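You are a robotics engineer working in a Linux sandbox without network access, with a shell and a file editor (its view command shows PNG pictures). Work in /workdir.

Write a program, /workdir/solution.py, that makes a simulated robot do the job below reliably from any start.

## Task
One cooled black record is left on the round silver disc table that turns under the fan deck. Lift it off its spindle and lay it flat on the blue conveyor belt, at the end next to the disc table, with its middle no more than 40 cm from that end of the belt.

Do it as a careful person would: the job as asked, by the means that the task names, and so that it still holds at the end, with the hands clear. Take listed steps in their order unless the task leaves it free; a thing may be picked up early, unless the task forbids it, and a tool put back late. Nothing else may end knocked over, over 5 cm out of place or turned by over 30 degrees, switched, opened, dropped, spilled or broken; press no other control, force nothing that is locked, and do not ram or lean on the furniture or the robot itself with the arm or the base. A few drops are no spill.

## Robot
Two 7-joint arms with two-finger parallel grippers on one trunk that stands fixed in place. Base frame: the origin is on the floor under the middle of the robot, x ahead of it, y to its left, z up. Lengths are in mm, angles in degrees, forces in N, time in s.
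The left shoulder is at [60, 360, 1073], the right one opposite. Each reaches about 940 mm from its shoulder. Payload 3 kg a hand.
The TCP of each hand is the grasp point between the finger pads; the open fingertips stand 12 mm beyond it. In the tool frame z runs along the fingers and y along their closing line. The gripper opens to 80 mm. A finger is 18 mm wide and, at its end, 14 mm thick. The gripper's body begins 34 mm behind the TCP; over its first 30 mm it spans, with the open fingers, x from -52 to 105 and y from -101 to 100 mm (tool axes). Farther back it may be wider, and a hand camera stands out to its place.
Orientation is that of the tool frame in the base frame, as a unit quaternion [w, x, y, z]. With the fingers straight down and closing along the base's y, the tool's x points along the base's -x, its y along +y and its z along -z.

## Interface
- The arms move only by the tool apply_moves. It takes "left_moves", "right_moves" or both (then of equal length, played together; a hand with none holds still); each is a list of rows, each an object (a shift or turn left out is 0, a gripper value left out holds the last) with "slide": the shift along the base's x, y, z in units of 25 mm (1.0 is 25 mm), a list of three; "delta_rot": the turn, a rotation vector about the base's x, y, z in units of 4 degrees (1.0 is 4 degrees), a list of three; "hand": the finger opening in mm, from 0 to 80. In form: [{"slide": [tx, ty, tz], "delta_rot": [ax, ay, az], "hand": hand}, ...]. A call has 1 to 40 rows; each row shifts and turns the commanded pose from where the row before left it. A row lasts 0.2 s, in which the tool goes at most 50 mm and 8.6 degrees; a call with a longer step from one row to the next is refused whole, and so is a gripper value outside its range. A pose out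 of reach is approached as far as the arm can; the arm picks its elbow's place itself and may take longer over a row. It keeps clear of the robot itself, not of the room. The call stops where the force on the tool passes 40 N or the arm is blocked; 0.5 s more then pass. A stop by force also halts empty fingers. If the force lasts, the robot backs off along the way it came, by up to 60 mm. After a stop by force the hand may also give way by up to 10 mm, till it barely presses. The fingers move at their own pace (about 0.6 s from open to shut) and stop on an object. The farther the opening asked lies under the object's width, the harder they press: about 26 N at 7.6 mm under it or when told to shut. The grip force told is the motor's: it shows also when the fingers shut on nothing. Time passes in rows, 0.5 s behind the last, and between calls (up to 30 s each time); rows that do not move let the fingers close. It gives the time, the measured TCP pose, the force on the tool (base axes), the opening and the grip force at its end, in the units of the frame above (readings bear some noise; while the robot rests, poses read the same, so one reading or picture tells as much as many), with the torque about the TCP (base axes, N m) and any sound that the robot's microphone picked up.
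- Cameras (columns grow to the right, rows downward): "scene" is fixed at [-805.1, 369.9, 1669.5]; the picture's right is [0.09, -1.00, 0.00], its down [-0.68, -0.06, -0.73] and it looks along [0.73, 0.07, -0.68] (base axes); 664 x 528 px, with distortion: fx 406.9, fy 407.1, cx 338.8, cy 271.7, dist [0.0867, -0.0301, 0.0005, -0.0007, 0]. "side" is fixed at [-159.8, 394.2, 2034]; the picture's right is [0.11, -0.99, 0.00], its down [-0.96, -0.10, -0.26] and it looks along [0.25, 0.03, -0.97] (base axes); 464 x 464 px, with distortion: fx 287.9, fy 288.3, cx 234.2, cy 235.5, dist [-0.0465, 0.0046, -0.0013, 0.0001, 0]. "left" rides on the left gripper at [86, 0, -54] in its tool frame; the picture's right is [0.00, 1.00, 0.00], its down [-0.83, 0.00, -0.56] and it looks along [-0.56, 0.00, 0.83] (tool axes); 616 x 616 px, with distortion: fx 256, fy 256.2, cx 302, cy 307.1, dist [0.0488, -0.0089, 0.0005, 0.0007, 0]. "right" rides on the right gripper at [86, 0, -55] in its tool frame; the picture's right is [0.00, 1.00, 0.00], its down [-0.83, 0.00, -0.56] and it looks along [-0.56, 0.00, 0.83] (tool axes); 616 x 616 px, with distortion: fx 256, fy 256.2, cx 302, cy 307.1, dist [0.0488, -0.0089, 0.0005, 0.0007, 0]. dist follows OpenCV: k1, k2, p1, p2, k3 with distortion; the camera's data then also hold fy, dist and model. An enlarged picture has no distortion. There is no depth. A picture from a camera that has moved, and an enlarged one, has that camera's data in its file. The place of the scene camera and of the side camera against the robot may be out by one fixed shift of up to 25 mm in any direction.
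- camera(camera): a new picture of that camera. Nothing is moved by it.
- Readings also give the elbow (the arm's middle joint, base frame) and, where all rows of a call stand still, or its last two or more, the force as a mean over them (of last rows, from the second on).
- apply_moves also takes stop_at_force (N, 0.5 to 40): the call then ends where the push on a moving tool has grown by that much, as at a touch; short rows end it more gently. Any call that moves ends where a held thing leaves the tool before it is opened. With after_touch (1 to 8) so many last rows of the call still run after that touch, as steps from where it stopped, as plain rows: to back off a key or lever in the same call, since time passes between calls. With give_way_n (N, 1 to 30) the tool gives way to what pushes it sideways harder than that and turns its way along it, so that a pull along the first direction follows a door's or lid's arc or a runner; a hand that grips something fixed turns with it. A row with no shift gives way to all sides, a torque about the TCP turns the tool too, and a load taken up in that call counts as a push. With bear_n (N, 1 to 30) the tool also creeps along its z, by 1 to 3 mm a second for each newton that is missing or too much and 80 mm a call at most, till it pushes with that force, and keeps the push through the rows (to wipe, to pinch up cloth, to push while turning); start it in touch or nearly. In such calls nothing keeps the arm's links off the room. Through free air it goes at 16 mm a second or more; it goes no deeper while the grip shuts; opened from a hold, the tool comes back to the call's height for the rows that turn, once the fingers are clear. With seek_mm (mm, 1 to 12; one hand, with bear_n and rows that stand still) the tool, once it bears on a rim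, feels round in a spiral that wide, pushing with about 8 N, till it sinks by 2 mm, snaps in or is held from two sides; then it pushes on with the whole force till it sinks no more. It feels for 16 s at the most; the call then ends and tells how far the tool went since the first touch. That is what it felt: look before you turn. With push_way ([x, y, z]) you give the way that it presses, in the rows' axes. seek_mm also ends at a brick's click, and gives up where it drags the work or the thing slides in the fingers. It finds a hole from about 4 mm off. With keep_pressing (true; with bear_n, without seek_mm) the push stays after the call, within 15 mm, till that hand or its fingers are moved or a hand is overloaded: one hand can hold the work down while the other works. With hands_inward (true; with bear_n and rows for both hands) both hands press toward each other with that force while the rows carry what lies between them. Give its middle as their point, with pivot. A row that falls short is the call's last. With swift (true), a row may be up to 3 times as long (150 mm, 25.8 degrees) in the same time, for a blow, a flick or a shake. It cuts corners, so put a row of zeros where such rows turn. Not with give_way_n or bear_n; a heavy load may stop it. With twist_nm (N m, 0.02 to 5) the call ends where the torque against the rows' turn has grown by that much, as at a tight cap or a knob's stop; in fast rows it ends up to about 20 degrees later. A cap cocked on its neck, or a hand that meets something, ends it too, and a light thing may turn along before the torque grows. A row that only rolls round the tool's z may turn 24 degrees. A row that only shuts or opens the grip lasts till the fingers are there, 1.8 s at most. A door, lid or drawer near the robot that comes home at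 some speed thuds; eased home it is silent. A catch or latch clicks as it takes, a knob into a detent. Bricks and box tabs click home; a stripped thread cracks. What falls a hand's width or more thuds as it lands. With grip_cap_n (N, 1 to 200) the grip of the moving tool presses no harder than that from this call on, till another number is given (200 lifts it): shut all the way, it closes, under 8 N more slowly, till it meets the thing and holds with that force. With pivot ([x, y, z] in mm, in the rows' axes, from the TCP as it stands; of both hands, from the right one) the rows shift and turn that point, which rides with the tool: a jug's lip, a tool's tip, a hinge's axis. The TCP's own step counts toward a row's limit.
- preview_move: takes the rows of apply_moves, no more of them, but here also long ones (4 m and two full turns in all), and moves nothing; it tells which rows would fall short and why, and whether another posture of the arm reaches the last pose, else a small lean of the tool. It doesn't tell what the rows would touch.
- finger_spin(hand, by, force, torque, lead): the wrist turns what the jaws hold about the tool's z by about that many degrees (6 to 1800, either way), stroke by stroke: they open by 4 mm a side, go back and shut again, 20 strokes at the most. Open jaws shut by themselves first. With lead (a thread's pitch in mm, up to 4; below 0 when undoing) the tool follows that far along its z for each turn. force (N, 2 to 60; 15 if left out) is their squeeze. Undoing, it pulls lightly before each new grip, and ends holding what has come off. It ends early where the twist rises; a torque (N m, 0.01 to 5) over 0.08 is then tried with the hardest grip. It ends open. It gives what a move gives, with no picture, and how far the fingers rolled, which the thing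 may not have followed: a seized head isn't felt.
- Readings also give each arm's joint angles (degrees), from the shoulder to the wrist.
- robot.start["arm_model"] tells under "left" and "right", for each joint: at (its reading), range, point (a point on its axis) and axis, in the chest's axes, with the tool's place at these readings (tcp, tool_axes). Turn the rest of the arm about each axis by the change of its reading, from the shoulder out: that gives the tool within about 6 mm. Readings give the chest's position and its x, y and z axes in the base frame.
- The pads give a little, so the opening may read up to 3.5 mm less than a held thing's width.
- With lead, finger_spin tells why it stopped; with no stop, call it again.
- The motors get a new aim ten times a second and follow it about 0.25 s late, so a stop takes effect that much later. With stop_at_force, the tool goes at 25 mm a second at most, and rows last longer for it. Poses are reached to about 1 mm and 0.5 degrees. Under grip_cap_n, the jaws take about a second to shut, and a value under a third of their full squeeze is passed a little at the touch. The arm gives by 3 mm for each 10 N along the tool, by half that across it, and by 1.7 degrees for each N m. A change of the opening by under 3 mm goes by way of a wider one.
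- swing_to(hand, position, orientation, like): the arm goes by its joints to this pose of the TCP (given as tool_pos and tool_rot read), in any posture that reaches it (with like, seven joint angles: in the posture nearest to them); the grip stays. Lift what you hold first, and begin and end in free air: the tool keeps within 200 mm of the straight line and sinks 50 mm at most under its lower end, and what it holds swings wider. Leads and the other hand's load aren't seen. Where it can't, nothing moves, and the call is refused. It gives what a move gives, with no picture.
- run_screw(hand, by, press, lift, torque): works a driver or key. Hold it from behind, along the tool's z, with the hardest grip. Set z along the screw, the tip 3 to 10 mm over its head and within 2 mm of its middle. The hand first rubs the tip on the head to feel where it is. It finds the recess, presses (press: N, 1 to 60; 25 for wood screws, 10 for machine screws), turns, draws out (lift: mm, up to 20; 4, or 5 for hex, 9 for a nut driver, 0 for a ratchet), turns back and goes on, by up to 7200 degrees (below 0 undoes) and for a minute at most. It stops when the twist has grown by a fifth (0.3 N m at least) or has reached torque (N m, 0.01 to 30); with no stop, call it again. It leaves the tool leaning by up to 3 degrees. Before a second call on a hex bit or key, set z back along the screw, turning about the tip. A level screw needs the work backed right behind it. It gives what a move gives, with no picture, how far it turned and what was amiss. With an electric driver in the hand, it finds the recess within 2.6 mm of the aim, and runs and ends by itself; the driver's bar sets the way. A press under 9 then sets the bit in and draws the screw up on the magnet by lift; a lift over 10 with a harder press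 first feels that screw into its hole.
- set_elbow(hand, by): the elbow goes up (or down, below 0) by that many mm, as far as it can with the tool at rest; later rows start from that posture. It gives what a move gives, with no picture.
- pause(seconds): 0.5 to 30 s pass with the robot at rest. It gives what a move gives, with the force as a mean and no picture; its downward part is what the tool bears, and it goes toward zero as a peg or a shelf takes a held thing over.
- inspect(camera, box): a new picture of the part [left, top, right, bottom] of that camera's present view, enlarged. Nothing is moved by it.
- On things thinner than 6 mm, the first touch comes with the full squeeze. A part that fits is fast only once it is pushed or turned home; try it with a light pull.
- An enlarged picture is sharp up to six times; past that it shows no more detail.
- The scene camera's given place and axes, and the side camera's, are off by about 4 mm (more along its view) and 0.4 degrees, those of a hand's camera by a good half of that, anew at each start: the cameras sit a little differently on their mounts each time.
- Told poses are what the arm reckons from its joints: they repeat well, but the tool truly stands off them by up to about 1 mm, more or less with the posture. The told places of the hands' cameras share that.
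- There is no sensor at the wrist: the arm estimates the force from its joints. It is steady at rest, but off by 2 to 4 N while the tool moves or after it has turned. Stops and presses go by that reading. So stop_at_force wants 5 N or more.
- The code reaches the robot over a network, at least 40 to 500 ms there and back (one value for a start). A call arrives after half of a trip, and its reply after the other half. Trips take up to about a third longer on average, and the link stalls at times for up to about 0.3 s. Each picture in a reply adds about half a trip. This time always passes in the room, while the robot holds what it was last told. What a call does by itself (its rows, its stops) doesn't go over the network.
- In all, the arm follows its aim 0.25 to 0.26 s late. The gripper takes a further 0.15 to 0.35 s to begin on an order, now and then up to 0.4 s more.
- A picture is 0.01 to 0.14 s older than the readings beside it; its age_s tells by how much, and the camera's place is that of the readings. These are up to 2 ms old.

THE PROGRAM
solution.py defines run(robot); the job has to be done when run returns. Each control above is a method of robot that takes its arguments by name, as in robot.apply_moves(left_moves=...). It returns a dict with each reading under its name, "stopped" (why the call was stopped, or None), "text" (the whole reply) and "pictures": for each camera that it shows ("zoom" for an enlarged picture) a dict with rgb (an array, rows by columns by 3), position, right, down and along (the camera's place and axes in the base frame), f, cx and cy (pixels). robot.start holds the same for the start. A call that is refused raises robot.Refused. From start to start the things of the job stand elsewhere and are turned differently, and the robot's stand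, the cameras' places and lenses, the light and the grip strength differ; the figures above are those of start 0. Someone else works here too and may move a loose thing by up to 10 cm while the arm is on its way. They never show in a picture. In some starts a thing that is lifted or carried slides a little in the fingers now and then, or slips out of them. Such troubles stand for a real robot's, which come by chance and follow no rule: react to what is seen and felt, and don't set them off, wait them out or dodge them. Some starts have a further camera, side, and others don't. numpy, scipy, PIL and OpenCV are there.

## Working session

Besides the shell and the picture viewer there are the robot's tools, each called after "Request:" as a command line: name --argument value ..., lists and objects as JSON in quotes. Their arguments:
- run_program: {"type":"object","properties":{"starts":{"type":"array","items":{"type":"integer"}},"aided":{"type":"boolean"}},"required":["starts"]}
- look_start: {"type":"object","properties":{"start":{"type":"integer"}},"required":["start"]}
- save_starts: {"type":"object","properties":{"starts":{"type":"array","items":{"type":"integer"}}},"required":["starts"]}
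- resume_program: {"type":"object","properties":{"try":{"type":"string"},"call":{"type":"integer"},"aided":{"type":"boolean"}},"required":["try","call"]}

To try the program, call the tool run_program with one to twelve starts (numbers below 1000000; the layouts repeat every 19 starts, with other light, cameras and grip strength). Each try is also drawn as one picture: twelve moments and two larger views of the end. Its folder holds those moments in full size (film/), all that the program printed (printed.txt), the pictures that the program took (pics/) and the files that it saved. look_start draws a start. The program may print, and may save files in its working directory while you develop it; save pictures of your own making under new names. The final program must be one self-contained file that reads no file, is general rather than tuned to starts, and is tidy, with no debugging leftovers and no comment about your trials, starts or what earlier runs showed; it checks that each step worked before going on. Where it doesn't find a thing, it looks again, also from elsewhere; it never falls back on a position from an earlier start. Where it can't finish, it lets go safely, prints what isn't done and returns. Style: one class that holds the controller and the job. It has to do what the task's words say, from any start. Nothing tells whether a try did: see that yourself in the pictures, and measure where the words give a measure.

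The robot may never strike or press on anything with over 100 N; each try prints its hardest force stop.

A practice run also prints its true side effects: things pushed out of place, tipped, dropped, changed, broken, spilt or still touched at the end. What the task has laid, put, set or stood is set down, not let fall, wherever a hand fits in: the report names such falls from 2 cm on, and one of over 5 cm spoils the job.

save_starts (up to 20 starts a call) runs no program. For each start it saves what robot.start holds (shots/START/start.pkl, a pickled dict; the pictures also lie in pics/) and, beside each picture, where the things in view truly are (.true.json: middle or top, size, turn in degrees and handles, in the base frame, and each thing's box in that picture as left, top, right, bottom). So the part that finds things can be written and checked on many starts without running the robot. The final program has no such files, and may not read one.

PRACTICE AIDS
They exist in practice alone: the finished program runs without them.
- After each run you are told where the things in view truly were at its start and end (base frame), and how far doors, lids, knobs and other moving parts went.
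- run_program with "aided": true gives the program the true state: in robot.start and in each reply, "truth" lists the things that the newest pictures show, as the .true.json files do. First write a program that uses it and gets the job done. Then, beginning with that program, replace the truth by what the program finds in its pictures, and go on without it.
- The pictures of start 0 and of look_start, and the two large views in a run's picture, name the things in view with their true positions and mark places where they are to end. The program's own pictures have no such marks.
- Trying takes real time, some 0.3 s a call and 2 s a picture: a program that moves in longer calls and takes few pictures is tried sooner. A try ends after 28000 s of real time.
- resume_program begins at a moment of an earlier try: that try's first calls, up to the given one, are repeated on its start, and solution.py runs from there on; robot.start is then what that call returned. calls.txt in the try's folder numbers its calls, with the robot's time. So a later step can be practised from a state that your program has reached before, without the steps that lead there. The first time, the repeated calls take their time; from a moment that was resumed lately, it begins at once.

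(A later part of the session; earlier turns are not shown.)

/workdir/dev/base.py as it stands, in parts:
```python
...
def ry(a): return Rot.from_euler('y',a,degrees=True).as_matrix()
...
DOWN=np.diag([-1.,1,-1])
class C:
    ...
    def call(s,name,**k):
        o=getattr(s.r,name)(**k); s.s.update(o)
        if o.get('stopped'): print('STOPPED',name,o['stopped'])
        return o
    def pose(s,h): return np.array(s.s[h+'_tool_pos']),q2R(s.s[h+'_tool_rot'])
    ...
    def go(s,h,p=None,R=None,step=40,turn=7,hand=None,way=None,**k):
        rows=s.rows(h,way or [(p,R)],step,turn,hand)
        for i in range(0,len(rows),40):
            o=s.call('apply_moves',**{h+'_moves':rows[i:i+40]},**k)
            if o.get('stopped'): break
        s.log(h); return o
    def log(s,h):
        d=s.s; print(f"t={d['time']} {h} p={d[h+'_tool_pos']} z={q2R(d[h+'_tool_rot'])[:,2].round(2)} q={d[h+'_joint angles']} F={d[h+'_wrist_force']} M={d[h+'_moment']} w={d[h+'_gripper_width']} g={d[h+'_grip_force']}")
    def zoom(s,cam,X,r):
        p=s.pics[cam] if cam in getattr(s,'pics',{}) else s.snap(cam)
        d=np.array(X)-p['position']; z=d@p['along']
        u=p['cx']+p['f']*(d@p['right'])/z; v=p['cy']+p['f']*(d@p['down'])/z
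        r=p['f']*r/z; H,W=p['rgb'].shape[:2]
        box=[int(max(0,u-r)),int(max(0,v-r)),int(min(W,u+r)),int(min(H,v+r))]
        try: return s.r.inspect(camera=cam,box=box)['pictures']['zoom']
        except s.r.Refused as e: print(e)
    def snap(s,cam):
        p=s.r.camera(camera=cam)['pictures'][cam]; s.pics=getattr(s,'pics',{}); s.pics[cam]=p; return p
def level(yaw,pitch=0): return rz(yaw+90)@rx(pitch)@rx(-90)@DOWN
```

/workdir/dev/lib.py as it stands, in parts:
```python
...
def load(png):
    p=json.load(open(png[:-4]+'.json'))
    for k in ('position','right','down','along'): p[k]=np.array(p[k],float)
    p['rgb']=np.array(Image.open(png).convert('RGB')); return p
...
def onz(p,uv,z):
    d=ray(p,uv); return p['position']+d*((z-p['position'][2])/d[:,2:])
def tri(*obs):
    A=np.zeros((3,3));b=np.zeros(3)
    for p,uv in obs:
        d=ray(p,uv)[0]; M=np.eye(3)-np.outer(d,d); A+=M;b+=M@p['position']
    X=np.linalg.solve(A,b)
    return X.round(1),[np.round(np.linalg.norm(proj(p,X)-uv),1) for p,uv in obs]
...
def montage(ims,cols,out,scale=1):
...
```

```bash
cd /workdir/dev; cat > mm.py <<'E'
import sys
from lib import *
d=sorted(glob.glob('../runs/*'+sys.argv[1]+'*'))[-1]
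fs=[f for f in sorted(glob.glob(d+'/pics/*.png')) if '/000_' not in f]
if len(sys.argv)>2: fs=eval('fs['+sys.argv[2]+']')
print([f.split('/')[-1] for f in fs])
montage(fs,int(sys.argv[3]) if len(sys.argv)>3 else 3,'m.png',float(sys.argv[4]) if len(sys.argv)>4 else 1)
E
python3 mm.py start3 1:10
```

```text
['006_left.png', '008_left.png', '009_zoom.png', '010_right.png', '011_zoom.png', '013_left.png', '014_zoom.png', '015_right.png', '017_zoom.png']
```

View /workdir/dev/m.png

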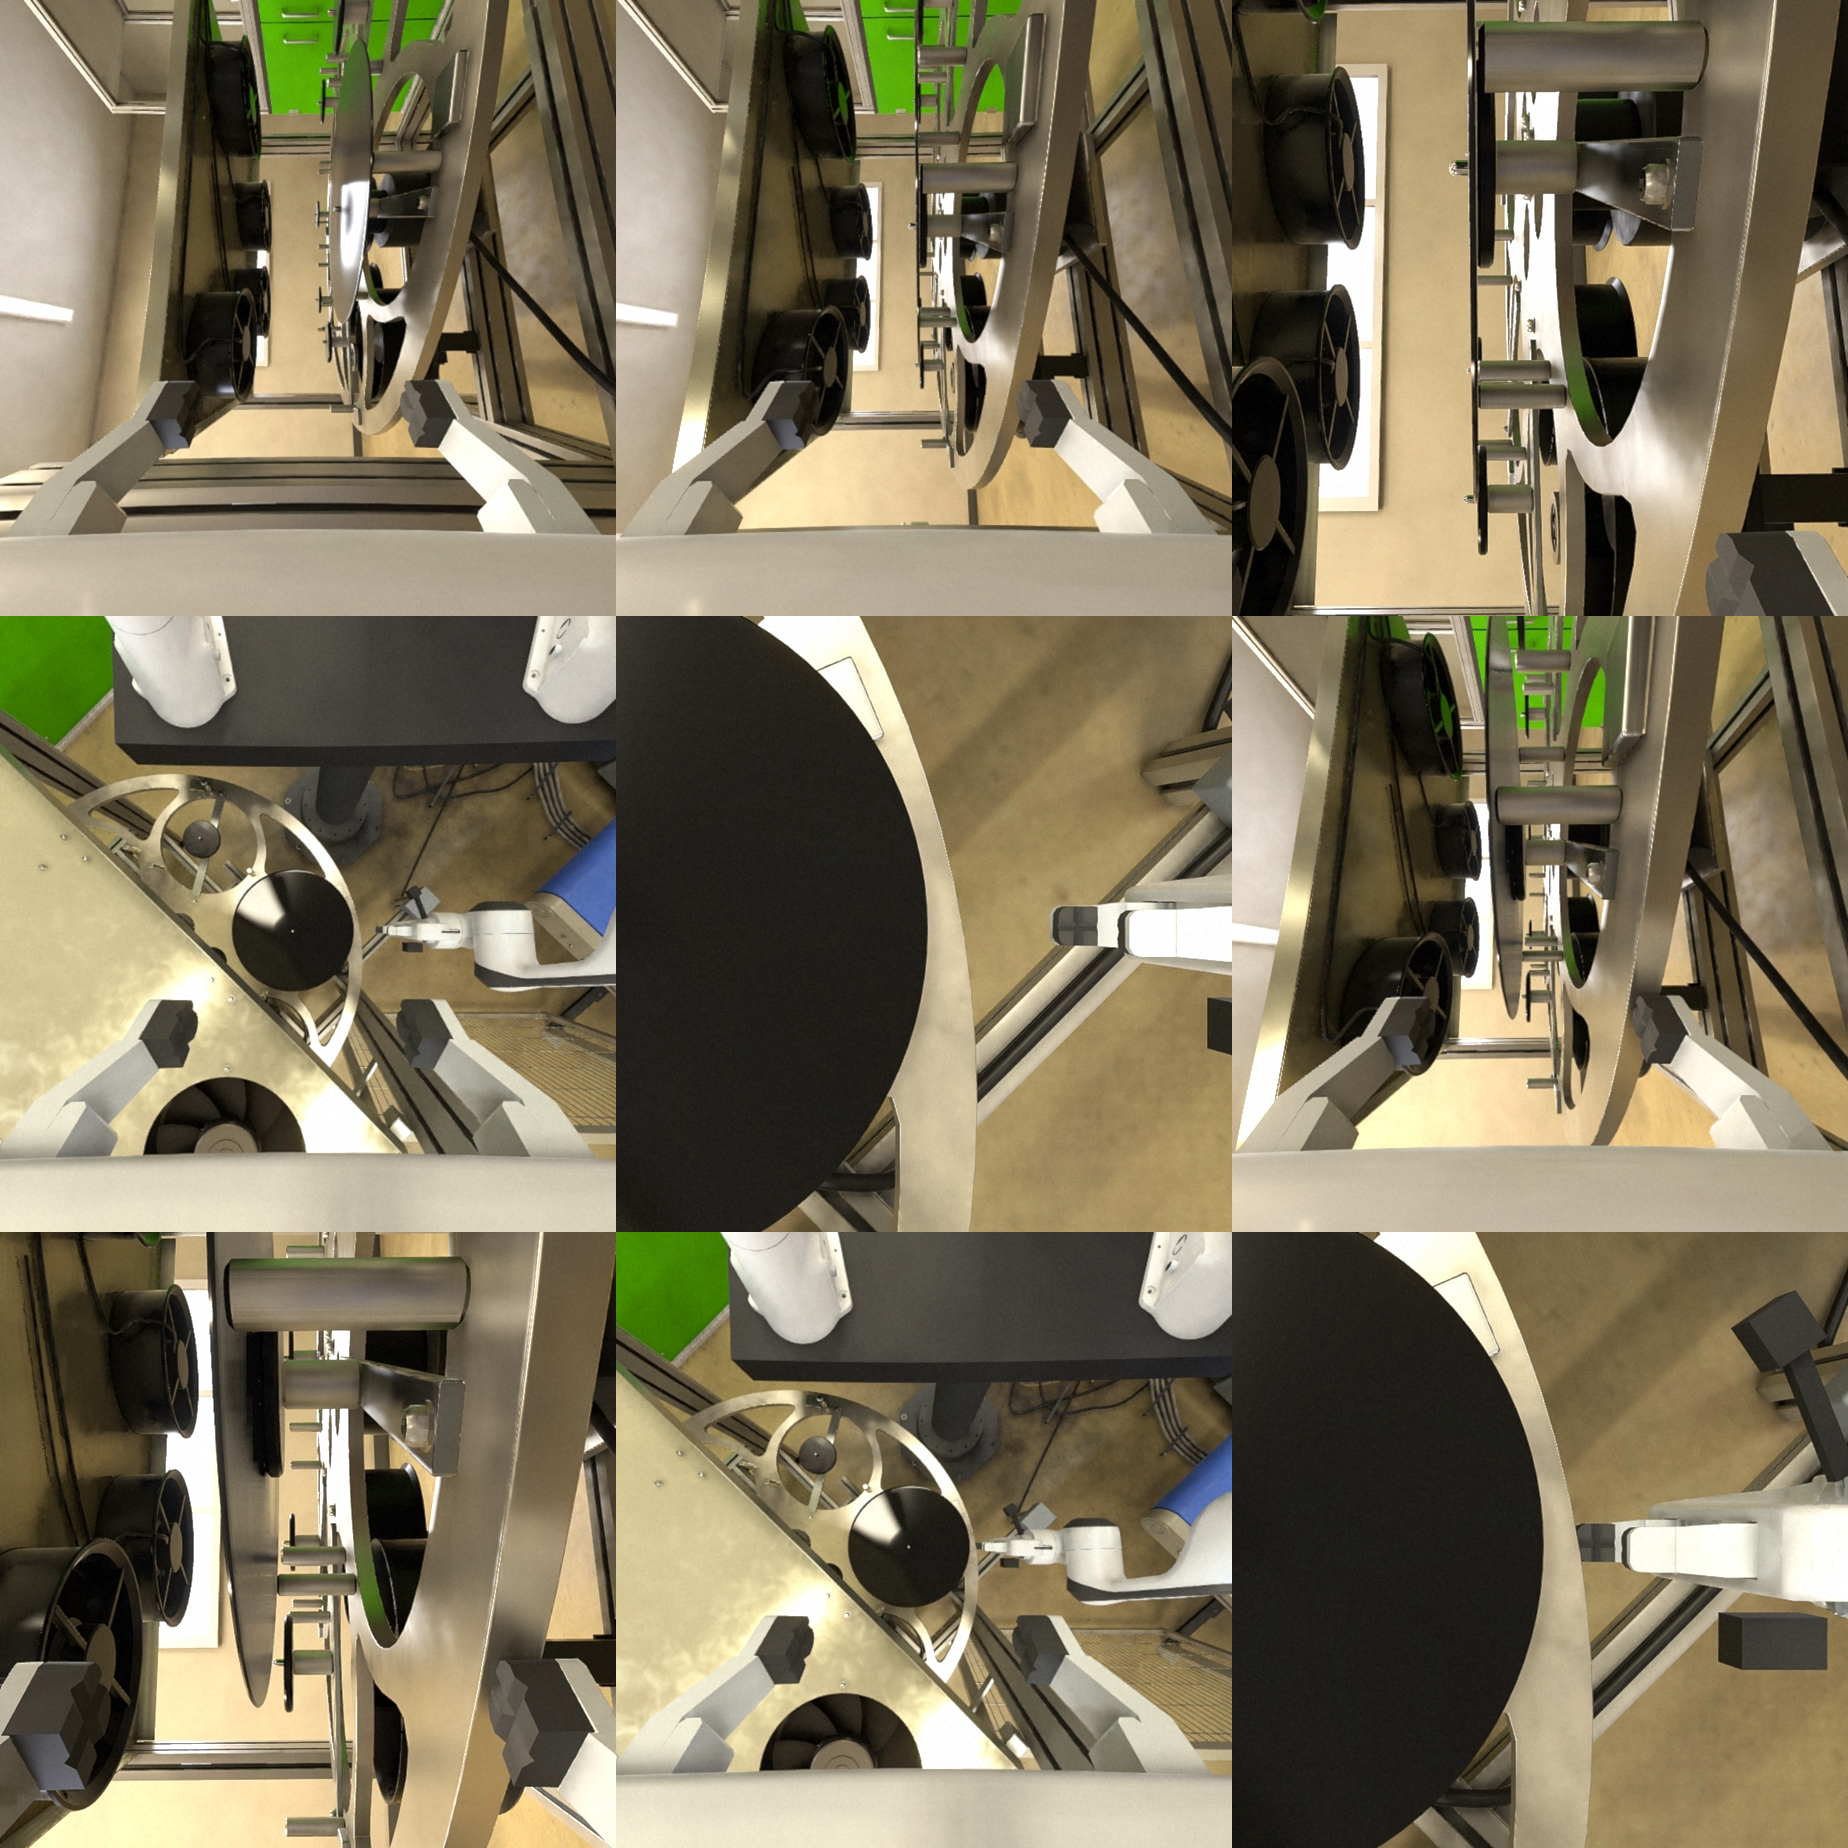

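```bash
cd /workdir/dev; cat > t6.py <<'E'
from lib import *
from scipy.optimize import least_squares
np.set_printoptions(suppress=True,linewidth=200)
d='../runs/005_start3/pics/'
L6,L8,Z9,R10,Z11,L13,Z14,R15,Z17=[load(d+f) for f in ['006_left.png', '008_left.png', '009_zoom.png', '010_right.png', '011_zoom.png', '013_left.png', '014_zoom.png', '015_right.png', '017_zoom.png']]
rec=np.array([519,-165,0])
def T(n,*o):
    X,e=tri(*o); print(n,X,'rel',(X-rec).round(1),e)
T('standoff base',(Z9,(471,54)),(Z14,(466,61)),(L6,(441,161)))
T('standoff top',(Z9,(249,58)),(Z14,(228,61)),(L6,(372,163)))
T('spindle top',(Z9,(219,168)),(R10,(292,315)),(L6,(337,209)))
T('plate corner',(Z11,(267,120)),(L8,(417,124)),(L13,(409,117)))
# rim
obs=[(Z11,[(245,3),(290,95),(325,200),(347,300),(358,400),(360,480),(355,600)])]
for z in (550,555,560):
    P=onz(Z11,obs[0][1],z)-rec; print(z,P[:,:2].round(1).tolist())
print('rec edge',onz(Z11,[(311,310),(270,118),(265,505)],608)-rec, np.linalg.norm((onz(Z11,[(311,310),(270,118),(265,505)],608)-rec)[:,:2],axis=1))
print('finger', onz(Z11,[(436,310)],567)-rec)
# rim top edge from side
for z in (552,555,558): print(z,(onz(Z14,[(541,1),(500,300),(458,600)],z)-rec).round(1).tolist(),(onz(Z9,[(540,1),(500,250),(460,520)],z)-rec).round(1).tolist())
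print('fan bottom',tri((L6,(262,110)),(L8,(240,120)),(L13,(228,110))))
E
python3 t6.py
```

```text
standoff base [453.6 -37.6 553.6] rel [-65.4 127.4 553.6] [np.float64(0.6), np.float64(0.6), np.float64(0.3)]
standoff top [453.9 -37.4 605.3] rel [-65.1 127.6 605.3] [np.float64(1.5), np.float64(2.9), np.float64(0.4)]
spindle top [ 519.3 -168.   615. ] rel [  0.3  -3.  615. ] [np.float64(5.8), np.float64(0.7), np.float64(2.3)]
plate corner [431.5 -25.1 554.9] rel [-87.5 139.9 554.9] [np.float64(3.3), np.float64(1.6), np.float64(3.6)]
550 [[-140.2, 130.5], [-98.0, 151.3], [-49.8, 167.5], [-3.8, 177.8], [42.3, 183.0], [79.1, 184.0], [134.4, 181.8]]
555 [[-139.4, 129.7], [-97.5, 150.4], [-49.6, 166.5], [-3.9, 176.6], [41.8, 181.8], [78.4, 182.8], [133.3, 180.6]]
560 [[-138.5, 128.9], [-96.9, 149.4], [-49.3, 165.4], [-4.0, 175.5], [41.3, 180.6], [77.7, 181.6], [132.2, 179.5]]
rec edge [[ -0.95018176 149.40877066 608.        ]
 [-81.83590071 131.93180255 608.        ]
 [ 81.35411953 130.19389566 608.        ]] [149.41179202 155.25177992 153.52180051]
finger [[  0.24408389 213.88897993 567.        ]]
552 [[-78.9, 155.0, 552.0], [-30.6, 168.0, 552.0], [44.3, 187.7, 552.0]] [[-77.9, 154.4, 552.0], [-32.6, 163.6, 552.0], [34.1, 179.3, 552.0]]
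555 [[-79.5, 162.1, 555.0], [-35.0, 174.1, 555.0], [34.0, 192.2, 555.0]] [[-78.4, 161.5, 555.0], [-35.5, 170.2, 555.0], [27.5, 185.1, 555.0]]
558 [[-80.0, 169.2, 558.0], [-39.3, 180.2, 558.0], [23.8, 196.7, 558.0]] [[-78.8, 168.6, 558.0], [-38.5, 176.8, 558.0], [21.0, 190.8, 558.0]]
fan bottom (array([ 400.6, -672.7,  760.1]), [np.float64(4.8), np.float64(6.6), np.float64(1.9)])
```

```bash
cd /workdir; cat dev/base.py > solution.py; cat >> solution.py <<'E'
def run(robot):
    c=C(robot); r=c.rec
    p,R=c.pose('right')
    c.go('right',way=[([p[0],p[1],1150],None),([r[0]+20,r[1]+20,1150],ry(34)@DOWN)])
    p,R=c.pose('left')
    c.go('left',way=[([p[0],p[1],900],None),([max(r[0],400),r[1]+400,850],level(-90))])
    c.go('left',[max(r[0],400),r[1]+300,660],hand=30)
    for a in (90,103,97):
        e=np.array([np.cos(np.radians(a)),np.sin(np.radians(a)),0])
        c.go('left',r+e*200,level(a-180))
        c.go('left',r+e*156,level(a-180),step=10)
        o=c.go('left',r+e*130,level(a-180),step=1.5,stop_at_force=6)
        print(a,'depth',151-(c.pose('left')[0]-r)@e)
        c.go('left',r+e*200,level(a-180),step=10)
    c.go('left',r+e*146,level(a-180),step=10)
    c.go('left',r+e*146,level(a-180))
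    c.snap('left')
    c.go('left',hand=0); c.call('pause',seconds=1); c.log('left')
    c.snap('left')
    c.go('left',r+e*146+[0,0,25],step=4); c.call('pause',seconds=1); c.log('left')
    c.snap('left');c.zoom('left',r+[0,100,25],90)
    print(c.r.camera(camera='right')['truth'][0])
    c.call('pause',seconds=10); c.log('left')
    print(c.r.camera(camera='right')['truth'][0])
E

```

```text
(no output)
```

Request:
run_program --starts '[3]' --aided true

```text
start 3: the program ran to its end; ended at 52 s after 28 calls; force stops 0; side effects: disc is still touched; picture: runs/006_start3/film.png
truly, at the start (base frame, mm): vinyl record middle [519.0, -165.0, 607.0], turned 45.0 degrees; conveyor infeed top [329.0, 972.0, 520.0], turned 45.0 degrees; cooling fan middle [829.0, -250.0, 844.0], turned to 0.0 degrees (shut 0.0, open 360.0)
truly, at the end (base frame, mm): vinyl record middle [520.0, -164.0, 631.0], turned 45.0 degrees; conveyor infeed top [329.0, 972.0, 520.0], turned 45.0 degrees; cooling fan middle [829.0, -250.0, 844.0], turned to 0.0 degrees (shut 0.0, open 360.0)
truly, parts that move: cooling fan turns from 0 (shut) to 360 (open) degrees: 0 at the start, 0 to 0 on the way, 0 at the end
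7.5, -97.9] F=[2.0, 1.8, 1.1] M=[0.04, -0.05, -0.28] w=30.4 g=0.0
103 depth 11.437246603504065
t=24.4 left p=[474.3, 29.8, 607.0] z=[ 0.22 -0.98  0.01] q=[-5.8, 78.7, 20.1, 106.7, 103.2, 72.2, -98.9] F=[0.4, -1.2, 0.9] M=[0.07, -0.24, 0.11] w=30.4 g=0.1
t=25.2 left p=[493.7, 33.8, 607.2] z=[ 0.12 -0.99 -0.01] q=[-3.9, 78.1, 18.2, 102.1, 97.1, 72.1, -91.4] F=[1.4, -0.6, -0.5] M=[-0.21, -0.13, 0.0] w=30.4 g=0.0
t=26.8 left p=[500.4, -10.7, 607.1] z=[ 0.12 -0.99  0.  ] q=[-0.8, 80.4, 21.0, 97.8, 99.6, 69.4, -91.0] F=[0.5, -0.4, 0.1] M=[0.0, 0.04, 0.06] w=30.4 g=0.0
STOPPED apply_moves stopped in row 13 (left hand): the force on the tool changed by as much as was asked; the commanded pose now lies on the row's line, as far along as the tool got
t=30.0 left p=[502.7, -25.4, 606.3] z=[ 0.12 -0.99  0.  ] q=[0.4, 81.2, 22.0, 96.2, 100.6, 68.1, -90.9] F=[-1.3, 2.5, 1.6] M=[0.14, 0.01, 0.16] w=30.4 g=0.1
97 depth 10.454086933367535
t=31.9 left p=[494.7, 32.8, 608.1] z=[ 0.12 -0.99  0.  ] q=[-4.5, 78.5, 18.8, 101.9, 96.8, 71.8, -92.0] F=[-0.4, -0.8, 0.6] M=[0.11, -0.15, 0.01] w=30.4 g=0.0
t=33.7 left p=[501.6, -19.8, 606.0] z=[ 0.12 -0.99  0.  ] q=[-0.5, 81.2, 22.1, 96.7, 99.8, 68.2, -91.1] F=[0.1, -0.4, 0.1] M=[-0.04, 0.07, -0.09] w=30.4 g=0.1
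t=34.4 left p=[500.9, -20.2, 607.2] z=[ 0.12 -0.99  0.  ] q=[-0.6, 81.0, 22.2, 97.1, 99.9, 68.1, -91.3] F=[0.6, -0.5, -0.1] M=[-0.01, 0.02, -0.21] w=30.4 g=0.1
t=35.8 left p=[500.8, -20.2, 607.0] z=[ 0.12 -0.99  0.  ] q=[-0.6, 81.0, 22.2, 97.1, 99.9, 68.1, -91.3] F=[0.6, -0.8, 0.3] M=[0.08, 0.03, -0.21] w=1.8 g=34.5
t=37.3 left p=[500.9, -20.2, 607.0] z=[ 0.12 -0.99  0.  ] q=[-0.6, 81.0, 22.2, 97.1, 99.9, 68.1, -91.3] F=[0.2, -1.0, 0.3] M=[0.09, 0.02, -0.17] w=1.8 g=35.2
t=39.6 left p=[501.7, -19.9, 632.7] z=[ 0.12 -0.99  0.  ] q=[-1.8, 76.9, 23.2, 101.3, 100.6, 67.5, -91.9] F=[1.1, -0.4, -1.5] M=[0.25, -0.12, -0.24] w=1.8 g=34.8
t=41.1 left p=[501.5, -19.8, 632.4] z=[ 0.12 -0.99  0.  ] q=[-1.8, 76.9, 23.1, 101.3, 100.5, 67.5, -91.8] F=[0.6, -0.2, -0.9] M=[0.33, -0.11, -0.14] w=1.8 g=35.1
{'name': 'vinyl record', 'centre': [520.0, -164.0, 631.0], 'size': [302.0, 302.0, 2.0], 'yaw': 45.0, 'tilt': 1, 'foot_top_z': [628.0, 635.0]}
t=52.1 left p=[501.5, -19.8, 632.4] z=[ 0.12 -0.99  0.  ] q=[-1.8, 77.0, 23.1, 101.3, 100.5, 67.5, -91.8] F=[-0.2, 0.2, -0.5] M=[0.37, -0.11, -0.06] w=1.8 g=35.2
{'name': 'vinyl record', 'centre': [520.0, -164.0, 631.0], 'size': [302.0, 302.0, 2.0], 'yaw': 45.0, 'tilt': 1, 'foot_top_z': [628.0, 635.0]}
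```

```bash
cd /workdir/dev; python3 mm.py start3 0:6
```

```text
['022_left.png', '026_left.png', '030_left.png', '031_zoom.png', '032_right.png', '035_right.png']
```

View /workdir/dev/m.png

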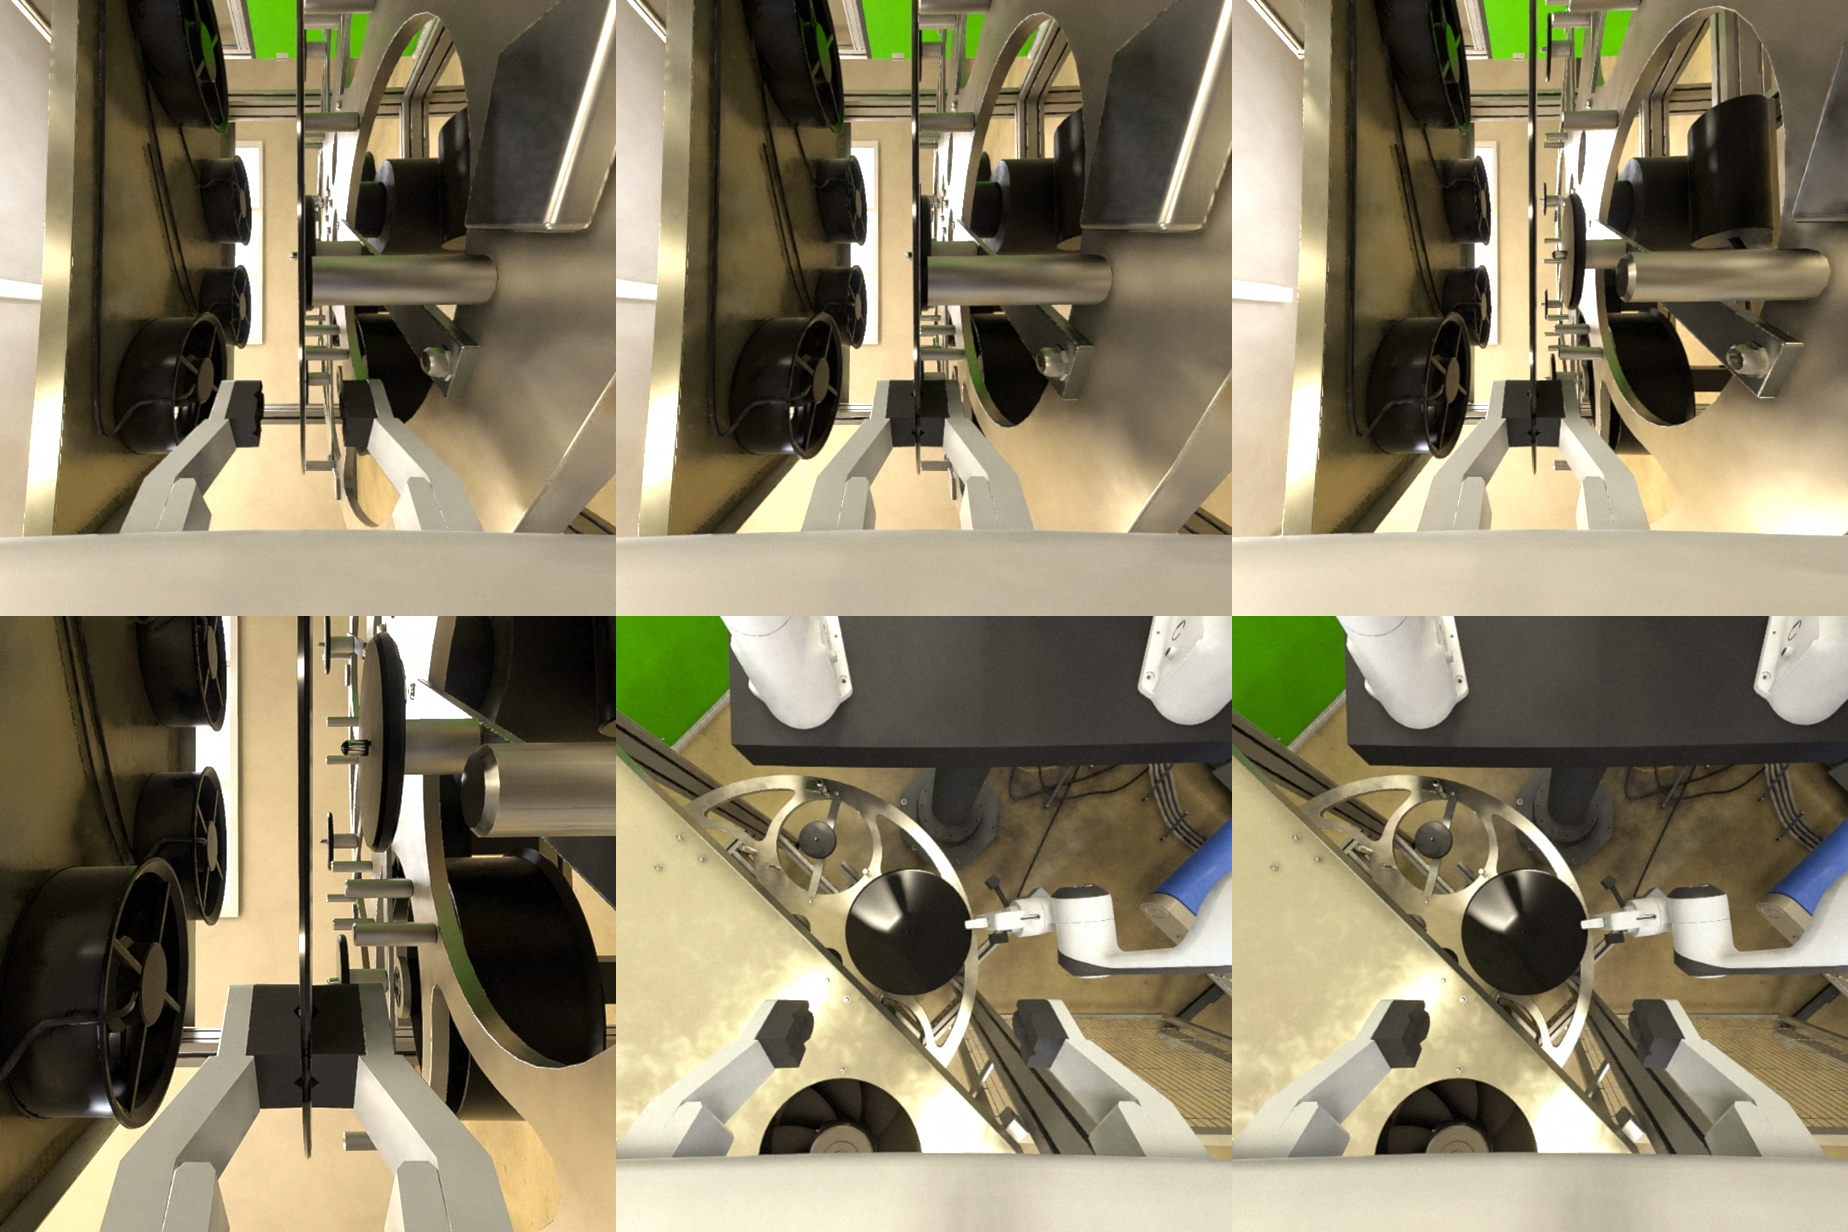

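```bash
cd /workdir; grep -h depth runs/006_start3/printed.txt; cat dev/base.py > solution.py; cat >> solution.py <<'E'
def dirv(a): return np.array([np.cos(np.radians(a)),np.sin(np.radians(a)),0])
UP=np.array([0,0,1.])
def run(robot):
    c=C(robot); r=c.rec
    u,v=dirv(45),dirv(135); corner=c.belt-244*u-360*v
    p,R=c.pose('right')
    c.go('right',way=[([p[0],p[1],1150],None),([r[0]+20,r[1]+20,1150],ry(34)@DOWN)])
    p,R=c.pose('left')
    xs=max(r[0],400)
    c.go('left',way=[([p[0],p[1],900],None),([xs,r[1]+450,850],level(-90))])
    c.go('left',[xs,r[1]+350,660],hand=30)
    a=95; e=dirv(a)
    c.go('left',r+e*200,level(a-180))
    c.go('left',r+e*146,level(a-180),step=10)
    c.go('left',r+e*146,level(a-180))
    c.go('left',hand=0)
    c.go('left',r+e*146+[0,0,25],step=4)
    c.go('left',way=[(r+[-10,300+146,25],level(-90)),([xs,r[1]+410+146,660],level(-90))],step=25)
    c.go('left',[xs,r[1]+410+146,860],step=25)
    yaw=30; lat=380
    tgt=corner+lat*v-30*u
    # swing about the shoulder
    p,R=c.pose('left'); sh=np.array([60,360,0])
    w0=p-210*dirv(-90)-sh; w1=tgt-210*dirv(yaw)-sh
    a0,a1=[np.degrees(np.arctan2(w[1],w[0])) for w in (w0,w1)]; r0,r1=[np.hypot(w[0],w[1]) for w in (w0,w1)]
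    for t in np.linspace(0,1,5)[1:]:
        y=-90+(yaw+90)*t
        c.go('left',sh+dirv(a0+(a1-a0)*t)*(r0+(r1-r0)*t)+210*dirv(y)+860*UP,level(y),step=25,turn=4)
    c.go('left',tgt+180*UP,level(yaw),step=25)
    c.go('left',tgt+60*UP,level(yaw),step=25); c.snap('left')
    c.go('left',tgt+12*UP,level(yaw),step=10); c.snap('left')
    print(c.r.camera(camera='side')['truth'][0])
    o=c.go('left',tgt+12*UP+60*u,step=1.5,stop_at_force=6); print('along',(c.pose('left')[0]-corner)@u)
    c.snap('left')
    c.go('left',tgt+5*UP,step=5)
    o=c.go('left',tgt+5*UP+60*u,step=1.5,stop_at_force=6); print('along',(c.pose('left')[0]-corner)@u)
    c.go('left',tgt+1*UP,step=5)
    o=c.go('left',tgt+1*UP+60*u,step=1.5,stop_at_force=6); print('along',(c.pose('left')[0]-corner)@u)
    c.snap('left'); c.snap('scene'); c.zoom('scene',tgt,200)
E

```

```text
90 depth 6.699999999999989
103 depth 11.437246603504065
97 depth 10.454086933367535
```

Request:
run_program --starts '[5]' --aided true

```text
start 5: the program ran to its end; ended at 68 s after 29 calls; force stops 0; side effects: disc is still touched; picture: runs/007_start5/film.png
truly, at the start (base frame, mm): vinyl record middle [307.0, -236.0, 607.0], turned 45.0 degrees; conveyor infeed top [117.0, 902.0, 520.0], turned 45.0 degrees; cooling fan middle [617.0, -320.0, 844.0], turned to 0.0 degrees (shut 0.0, open 360.0)
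truly, at the end (base frame, mm): vinyl record middle [52.0, 811.0, 521.0], turned 160.0 degrees; conveyor infeed top [117.0, 902.0, 520.0], turned 45.0 degrees; cooling fan middle [617.0, -320.0, 844.0], turned to 0.0 degrees (shut 0.0, open 360.0)
truly, parts that move: cooling fan turns from 0 (shut) to 360 (open) degrees: 0 at the start, 0 to 0 on the way, 0 at the end; mesh gate turns from 0 (shut) to 110 (open) degrees: 0 at the start, 0 to 0 on the way, 0 at the end
  -0.  ] q=[-51.7, 35.0, -31.9, 138.0, 74.1, 110.0, -84.9] F=[-0.7, -1.4, -1.4] M=[0.24, -0.15, 0.34] w=1.8 g=34.6
t=33.8 left p=[109.4, 737.2, 860.0] z=[ 1.   -0.01  0.  ] q=[-70.6, 40.8, -41.5, 135.6, 79.0, 117.5, -84.4] F=[-0.3, -2.9, -1.2] M=[-0.15, -0.03, 0.31] w=1.8 g=33.4
t=36.6 left p=[-91.6, 722.2, 860.5] z=[0.86 0.5  0.  ] q=[-92.2, 47.5, -49.5, 134.0, 84.7, 125.4, -84.4] F=[1.2, -3.8, 0.5] M=[-0.1, -0.01, 0.31] w=1.8 g=33.4
t=39.7 left p=[-92.2, 722.8, 700.4] z=[ 0.87  0.5  -0.  ] q=[-101.9, 71.3, -36.0, 116.9, 93.2, 124.1, -91.6] F=[0.1, -4.7, 0.6] M=[-0.23, 0.1, 0.47] w=1.8 g=33.7
t=41.5 left p=[-90.9, 721.8, 580.0] z=[0.87 0.5  0.  ] q=[-108.3, 88.7, -29.4, 98.4, 98.8, 120.1, -91.5] F=[-0.6, -3.7, -0.3] M=[-0.23, -0.02, 0.21] w=1.8 g=33.9
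t=43.8 left p=[-90.8, 722.8, 531.6] z=[ 0.87  0.5  -0.01] q=[-116.1, 93.6, -23.0, 88.8, 94.7, 112.8, -90.5] F=[-0.7, -4.0, -0.2] M=[-0.18, 0.07, 0.36] w=1.8 g=34.3
{'name': 'vinyl record', 'centre': [35.0, 795.0, 530.0], 'size': [302.0, 302.0, 2.0], 'yaw': 160.0, 'tilt': 1, 'foot_top_z': [525.0, 535.0]}
STOPPED apply_moves stopped in row 29 (left hand): the force on the tool changed by as much as was asked; the commanded pose now lies on the row's line, as far along as the tool got
t=51.5 left p=[-61.1, 752.0, 532.5] z=[ 0.87  0.5  -0.01] q=[-113.6, 92.0, -20.0, 89.8, 96.8, 109.8, -89.4] F=[1.3, -0.2, -1.3] M=[-0.11, -0.03, 0.16] w=1.8 g=33.8
along 11.998265092693757
t=54.6 left p=[-91.0, 722.8, 524.3] z=[ 0.87  0.5  -0.  ] q=[-119.7, 93.7, -20.1, 87.0, 91.3, 109.8, -90.5] F=[1.6, -0.2, -1.9] M=[-0.13, 0.22, 0.17] w=1.8 g=34.1
STOPPED apply_moves stopped in row 21 (left hand): the force on the tool changed by as much as was asked; the commanded pose now lies on the row's line, as far along as the tool got
t=59.6 left p=[-71.6, 741.6, 524.5] z=[ 0.87  0.5  -0.  ] q=[-118.0, 92.8, -18.1, 87.7, 92.7, 107.8, -89.8] F=[-1.7, 0.8, 1.3] M=[-0.19, 0.2, -0.17] w=1.8 g=34.1
along -2.7802666341050735
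t=61.7 left p=[-90.6, 722.8, 521.0] z=[0.87 0.5  0.  ] q=[-120.2, 94.3, -19.7, 86.1, 91.1, 109.6, -90.2] F=[0.0, 0.7, -0.5] M=[0.01, 0.18, -0.1] w=1.8 g=34.1
STOPPED apply_moves stopped in row 18 (left hand): the force on the tool changed by as much as was asked; the commanded pose now lies on the row's line, as far along as the tool got
t=66.2 left p=[-74.1, 739.4, 521.1] z=[0.87 0.5  0.  ] q=[-118.7, 93.5, -17.9, 86.7, 92.3, 107.9, -89.7] F=[-0.4, -0.9, -0.8] M=[-0.27, -0.23, -0.09] w=1.8 g=33.9
along -6.103668505681893
```

```bash
cd /workdir/dev; cat $(ls -d ../runs/*start5 | tail -1)/printed.txt; python3 mm.py start5 0:9
```

```text
t=3.7 right p=[327.2, -216.2, 1150.0] z=[-0.56  0.   -0.83] q=[63.4, -32.0, -35.8, 131.4, 1.4, 103.8, 36.4] F=[0.6, 0.5, 0.3] M=[-0.18, 0.1, 0.05] w=80.1 g=0.0
t=7.8 left p=[398.9, 214.0, 850.8] z=[-0. -1. -0.] q=[-18.7, 28.1, 7.7, 147.1, 77.7, 87.4, -84.4] F=[-1.9, 0.5, -0.1] M=[0.14, -0.2, 0.26] w=80.1 g=0.1
t=9.8 left p=[401.1, 113.1, 660.1] z=[ 0. -1.  0.] q=[-11.0, 65.7, 13.7, 123.3, 86.6, 77.0, -97.6] F=[-0.5, 0.7, 0.0] M=[-0.05, -0.13, 0.3] w=30.4 g=0.1
t=11.8 left p=[288.6, -36.8, 607.0] z=[ 0.08 -1.   -0.  ] q=[-1.2, 82.9, 24.9, 119.8, 106.5, 70.0, -116.1] F=[0.6, 1.2, -0.3] M=[-0.05, -0.32, 0.34] w=30.4 g=0.0
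t=13.8 left p=[294.8, -90.1, 606.6] z=[ 0.09 -1.   -0.  ] q=[2.9, 85.3, 29.2, 114.2, 111.1, 66.7, -115.8] F=[-0.9, 0.6, 0.2] M=[-0.11, -0.13, 0.24] w=30.4 g=0.0
t=14.8 left p=[294.1, -91.1, 607.0] z=[ 0.09 -1.    0.  ] q=[2.9, 85.6, 29.2, 114.0, 110.8, 67.2, -116.1] F=[-1.2, 0.9, -0.3] M=[-0.09, -0.16, 0.23] w=30.4 g=0.1
t=16.3 left p=[294.0, -90.9, 607.4] z=[ 0.09 -1.    0.  ] q=[2.9, 85.4, 29.3, 114.2, 111.0, 67.0, -116.1] F=[-0.8, 0.7, -0.6] M=[-0.03, -0.19, 0.21] w=1.8 g=34.2
t=18.5 left p=[293.6, -91.3, 631.3] z=[ 0.09 -1.   -0.  ] q=[1.5, 81.9, 30.7, 118.2, 112.5, 66.0, -116.9] F=[-0.1, 1.3, -1.6] M=[0.23, -0.19, 0.03] w=1.8 g=33.8
t=23.3 left p=[400.6, 320.7, 661.1] z=[-0.01 -1.    0.01] q=[-19.9, 64.7, -4.9, 117.9, 67.4, 93.5, -94.1] F=[-1.3, 1.7, -2.8] M=[0.07, -0.2, 0.3] w=1.8 g=34.3
t=25.8 left p=[399.7, 319.5, 860.3] z=[-0.01 -1.    0.01] q=[-18.5, 28.9, -8.1, 141.7, 64.9, 98.1, -82.9] F=[-1.4, 1.4, -2.3] M=[0.13, -0.41, 0.38] w=1.8 g=33.8
t=28.1 left p=[386.7, 499.5, 860.2] z=[ 0.5  -0.86 -0.  ] q=[-35.2, 30.9, -19.8, 140.0, 69.5, 103.2, -83.4] F=[-1.1, -1.0, -2.1] M=[0.07, -0.24, 0.33] w=1.8 g=34.0
t=30.7 left p=[280.5, 652.7, 860.2] z=[ 0.87 -0.5  -0.  ] q=[-51.7, 35.0, -31.9, 138.0, 74.1, 110.0, -84.9] F=[-0.7, -1.4, -1.4] M=[0.24, -0.15, 0.34] w=1.8 g=34.6
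t=33.8 left p=[109.4, 737.2, 860.0] z=[ 1.   -0.01  0.  ] q=[-70.6, 40.8, -41.5, 135.6, 79.0, 117.5, -84.4] F=[-0.3, -2.9, -1.2] M=[-0.15, -0.03, 0.31] w=1.8 g=33.4
t=36.6 left p=[-91.6, 722.2, 860.5] z=[0.86 0.5  0.  ] q=[-92.2, 47.5, -49.5, 134.0, 84.7, 125.4, -84.4] F=[1.2, -3.8, 0.5] M=[-0.1, -0.01, 0.31] w=1.8 g=33.4
t=39.7 left p=[-92.2, 722.8, 700.4] z=[ 0.87  0.5  -0.  ] q=[-101.9, 71.3, -36.0, 116.9, 93.2, 124.1, -91.6] F=[0.1, -4.7, 0.6] M=[-0.23, 0.1, 0.47] w=1.8 g=33.7
t=41.5 left p=[-90.9, 721.8, 580.0] z=[0.87 0.5  0.  ] q=[-108.3, 88.7, -29.4, 98.4, 98.8, 120.1, -91.5] F=[-0.6, -3.7, -0.3] M=[-0.23, -0.02, 0.21] w=1.8 g=33.9
t=43.8 left p=[-90.8, 722.8, 531.6] z=[ 0.87  0.5  -0.01] q=[-116.1, 93.6, -23.0, 88.8, 94.7, 112.8, -90.5] F=[-0.7, -4.0, -0.2] M=[-0.18, 0.07, 0.36] w=1.8 g=34.3
{'name': 'vinyl record', 'centre': [35.0, 795.0, 530.0], 'size': [302.0, 302.0, 2.0], 'yaw': 160.0, 'tilt': 1, 'foot_top_z': [525.0, 535.0]}
STOPPED apply_moves stopped in row 29 (left hand): the force on the tool changed by as much as was asked; the commanded pose now lies on the row's line, as far along as the tool got
t=51.5 left p=[-61.1, 752.0, 532.5] z=[ 0.87  0.5  -0.01] q=[-113.6, 92.0, -20.0, 89.8, 96.8, 109.8, -89.4] F=[1.3, -0.2, -1.3] M=[-0.11, -0.03, 0.16] w=1.8 g=33.8
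along 11.998265092693757
t=54.6 left p=[-91.0, 722.8, 524.3] z=[ 0.87  0.5  -0.  ] q=[-119.7, 93.7, -20.1, 87.0, 91.3, 109.8, -90.5] F=[1.6, -0.2, -1.9] M=[-0.13, 0.22, 0.17] w=1.8 g=34.1
STOPPED apply_moves stopped in row 21 (left hand): the force on the tool changed by as much as was asked; the commanded pose now lies on the row's line, as far along as the tool got
t=59.6 left p=[-71.6, 741.6, 524.5] z=[ 0.87  0.5  -0.  ] q=[-118.0, 92.8, -18.1, 87.7, 92.7, 107.8, -89.8] F=[-1.7, 0.8, 1.3] M=[-0.19, 0.2, -0.17] w=1.8 g=34.1
along -2.7802666341050735
t=61.7 left p=[-90.6, 722.8, 521.0] z=[0.87 0.5  0.  ] q=[-120.2, 94.3, -19.7, 86.1, 91.1, 109.6, -90.2] F=[0.0, 0.7, -0.5] M=[0.01, 0.18, -0.1] w=1.8 g=34.1
STOPPED apply_moves stopped in row 18 (left hand): the force on the tool changed by as much as was asked; the commanded pose now lies on the row's line, as far along as the tool got
t=66.2 left p=[-74.1, 739.4, 521.1] z=[0.87 0.5  0.  ] q=[-118.7, 93.5, -17.9, 86.7, 92.3, 107.9, -89.7] F=[-0.4, -0.9, -0.8] M=[-0.27, -0.23, -0.09] w=1.8 g=33.9
along -6.103668505681893
['022_left.png', '025_left.png', '026_side.png', '029_left.png', '036_left.png', '037_scene.png', '038_zoom.png']
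```

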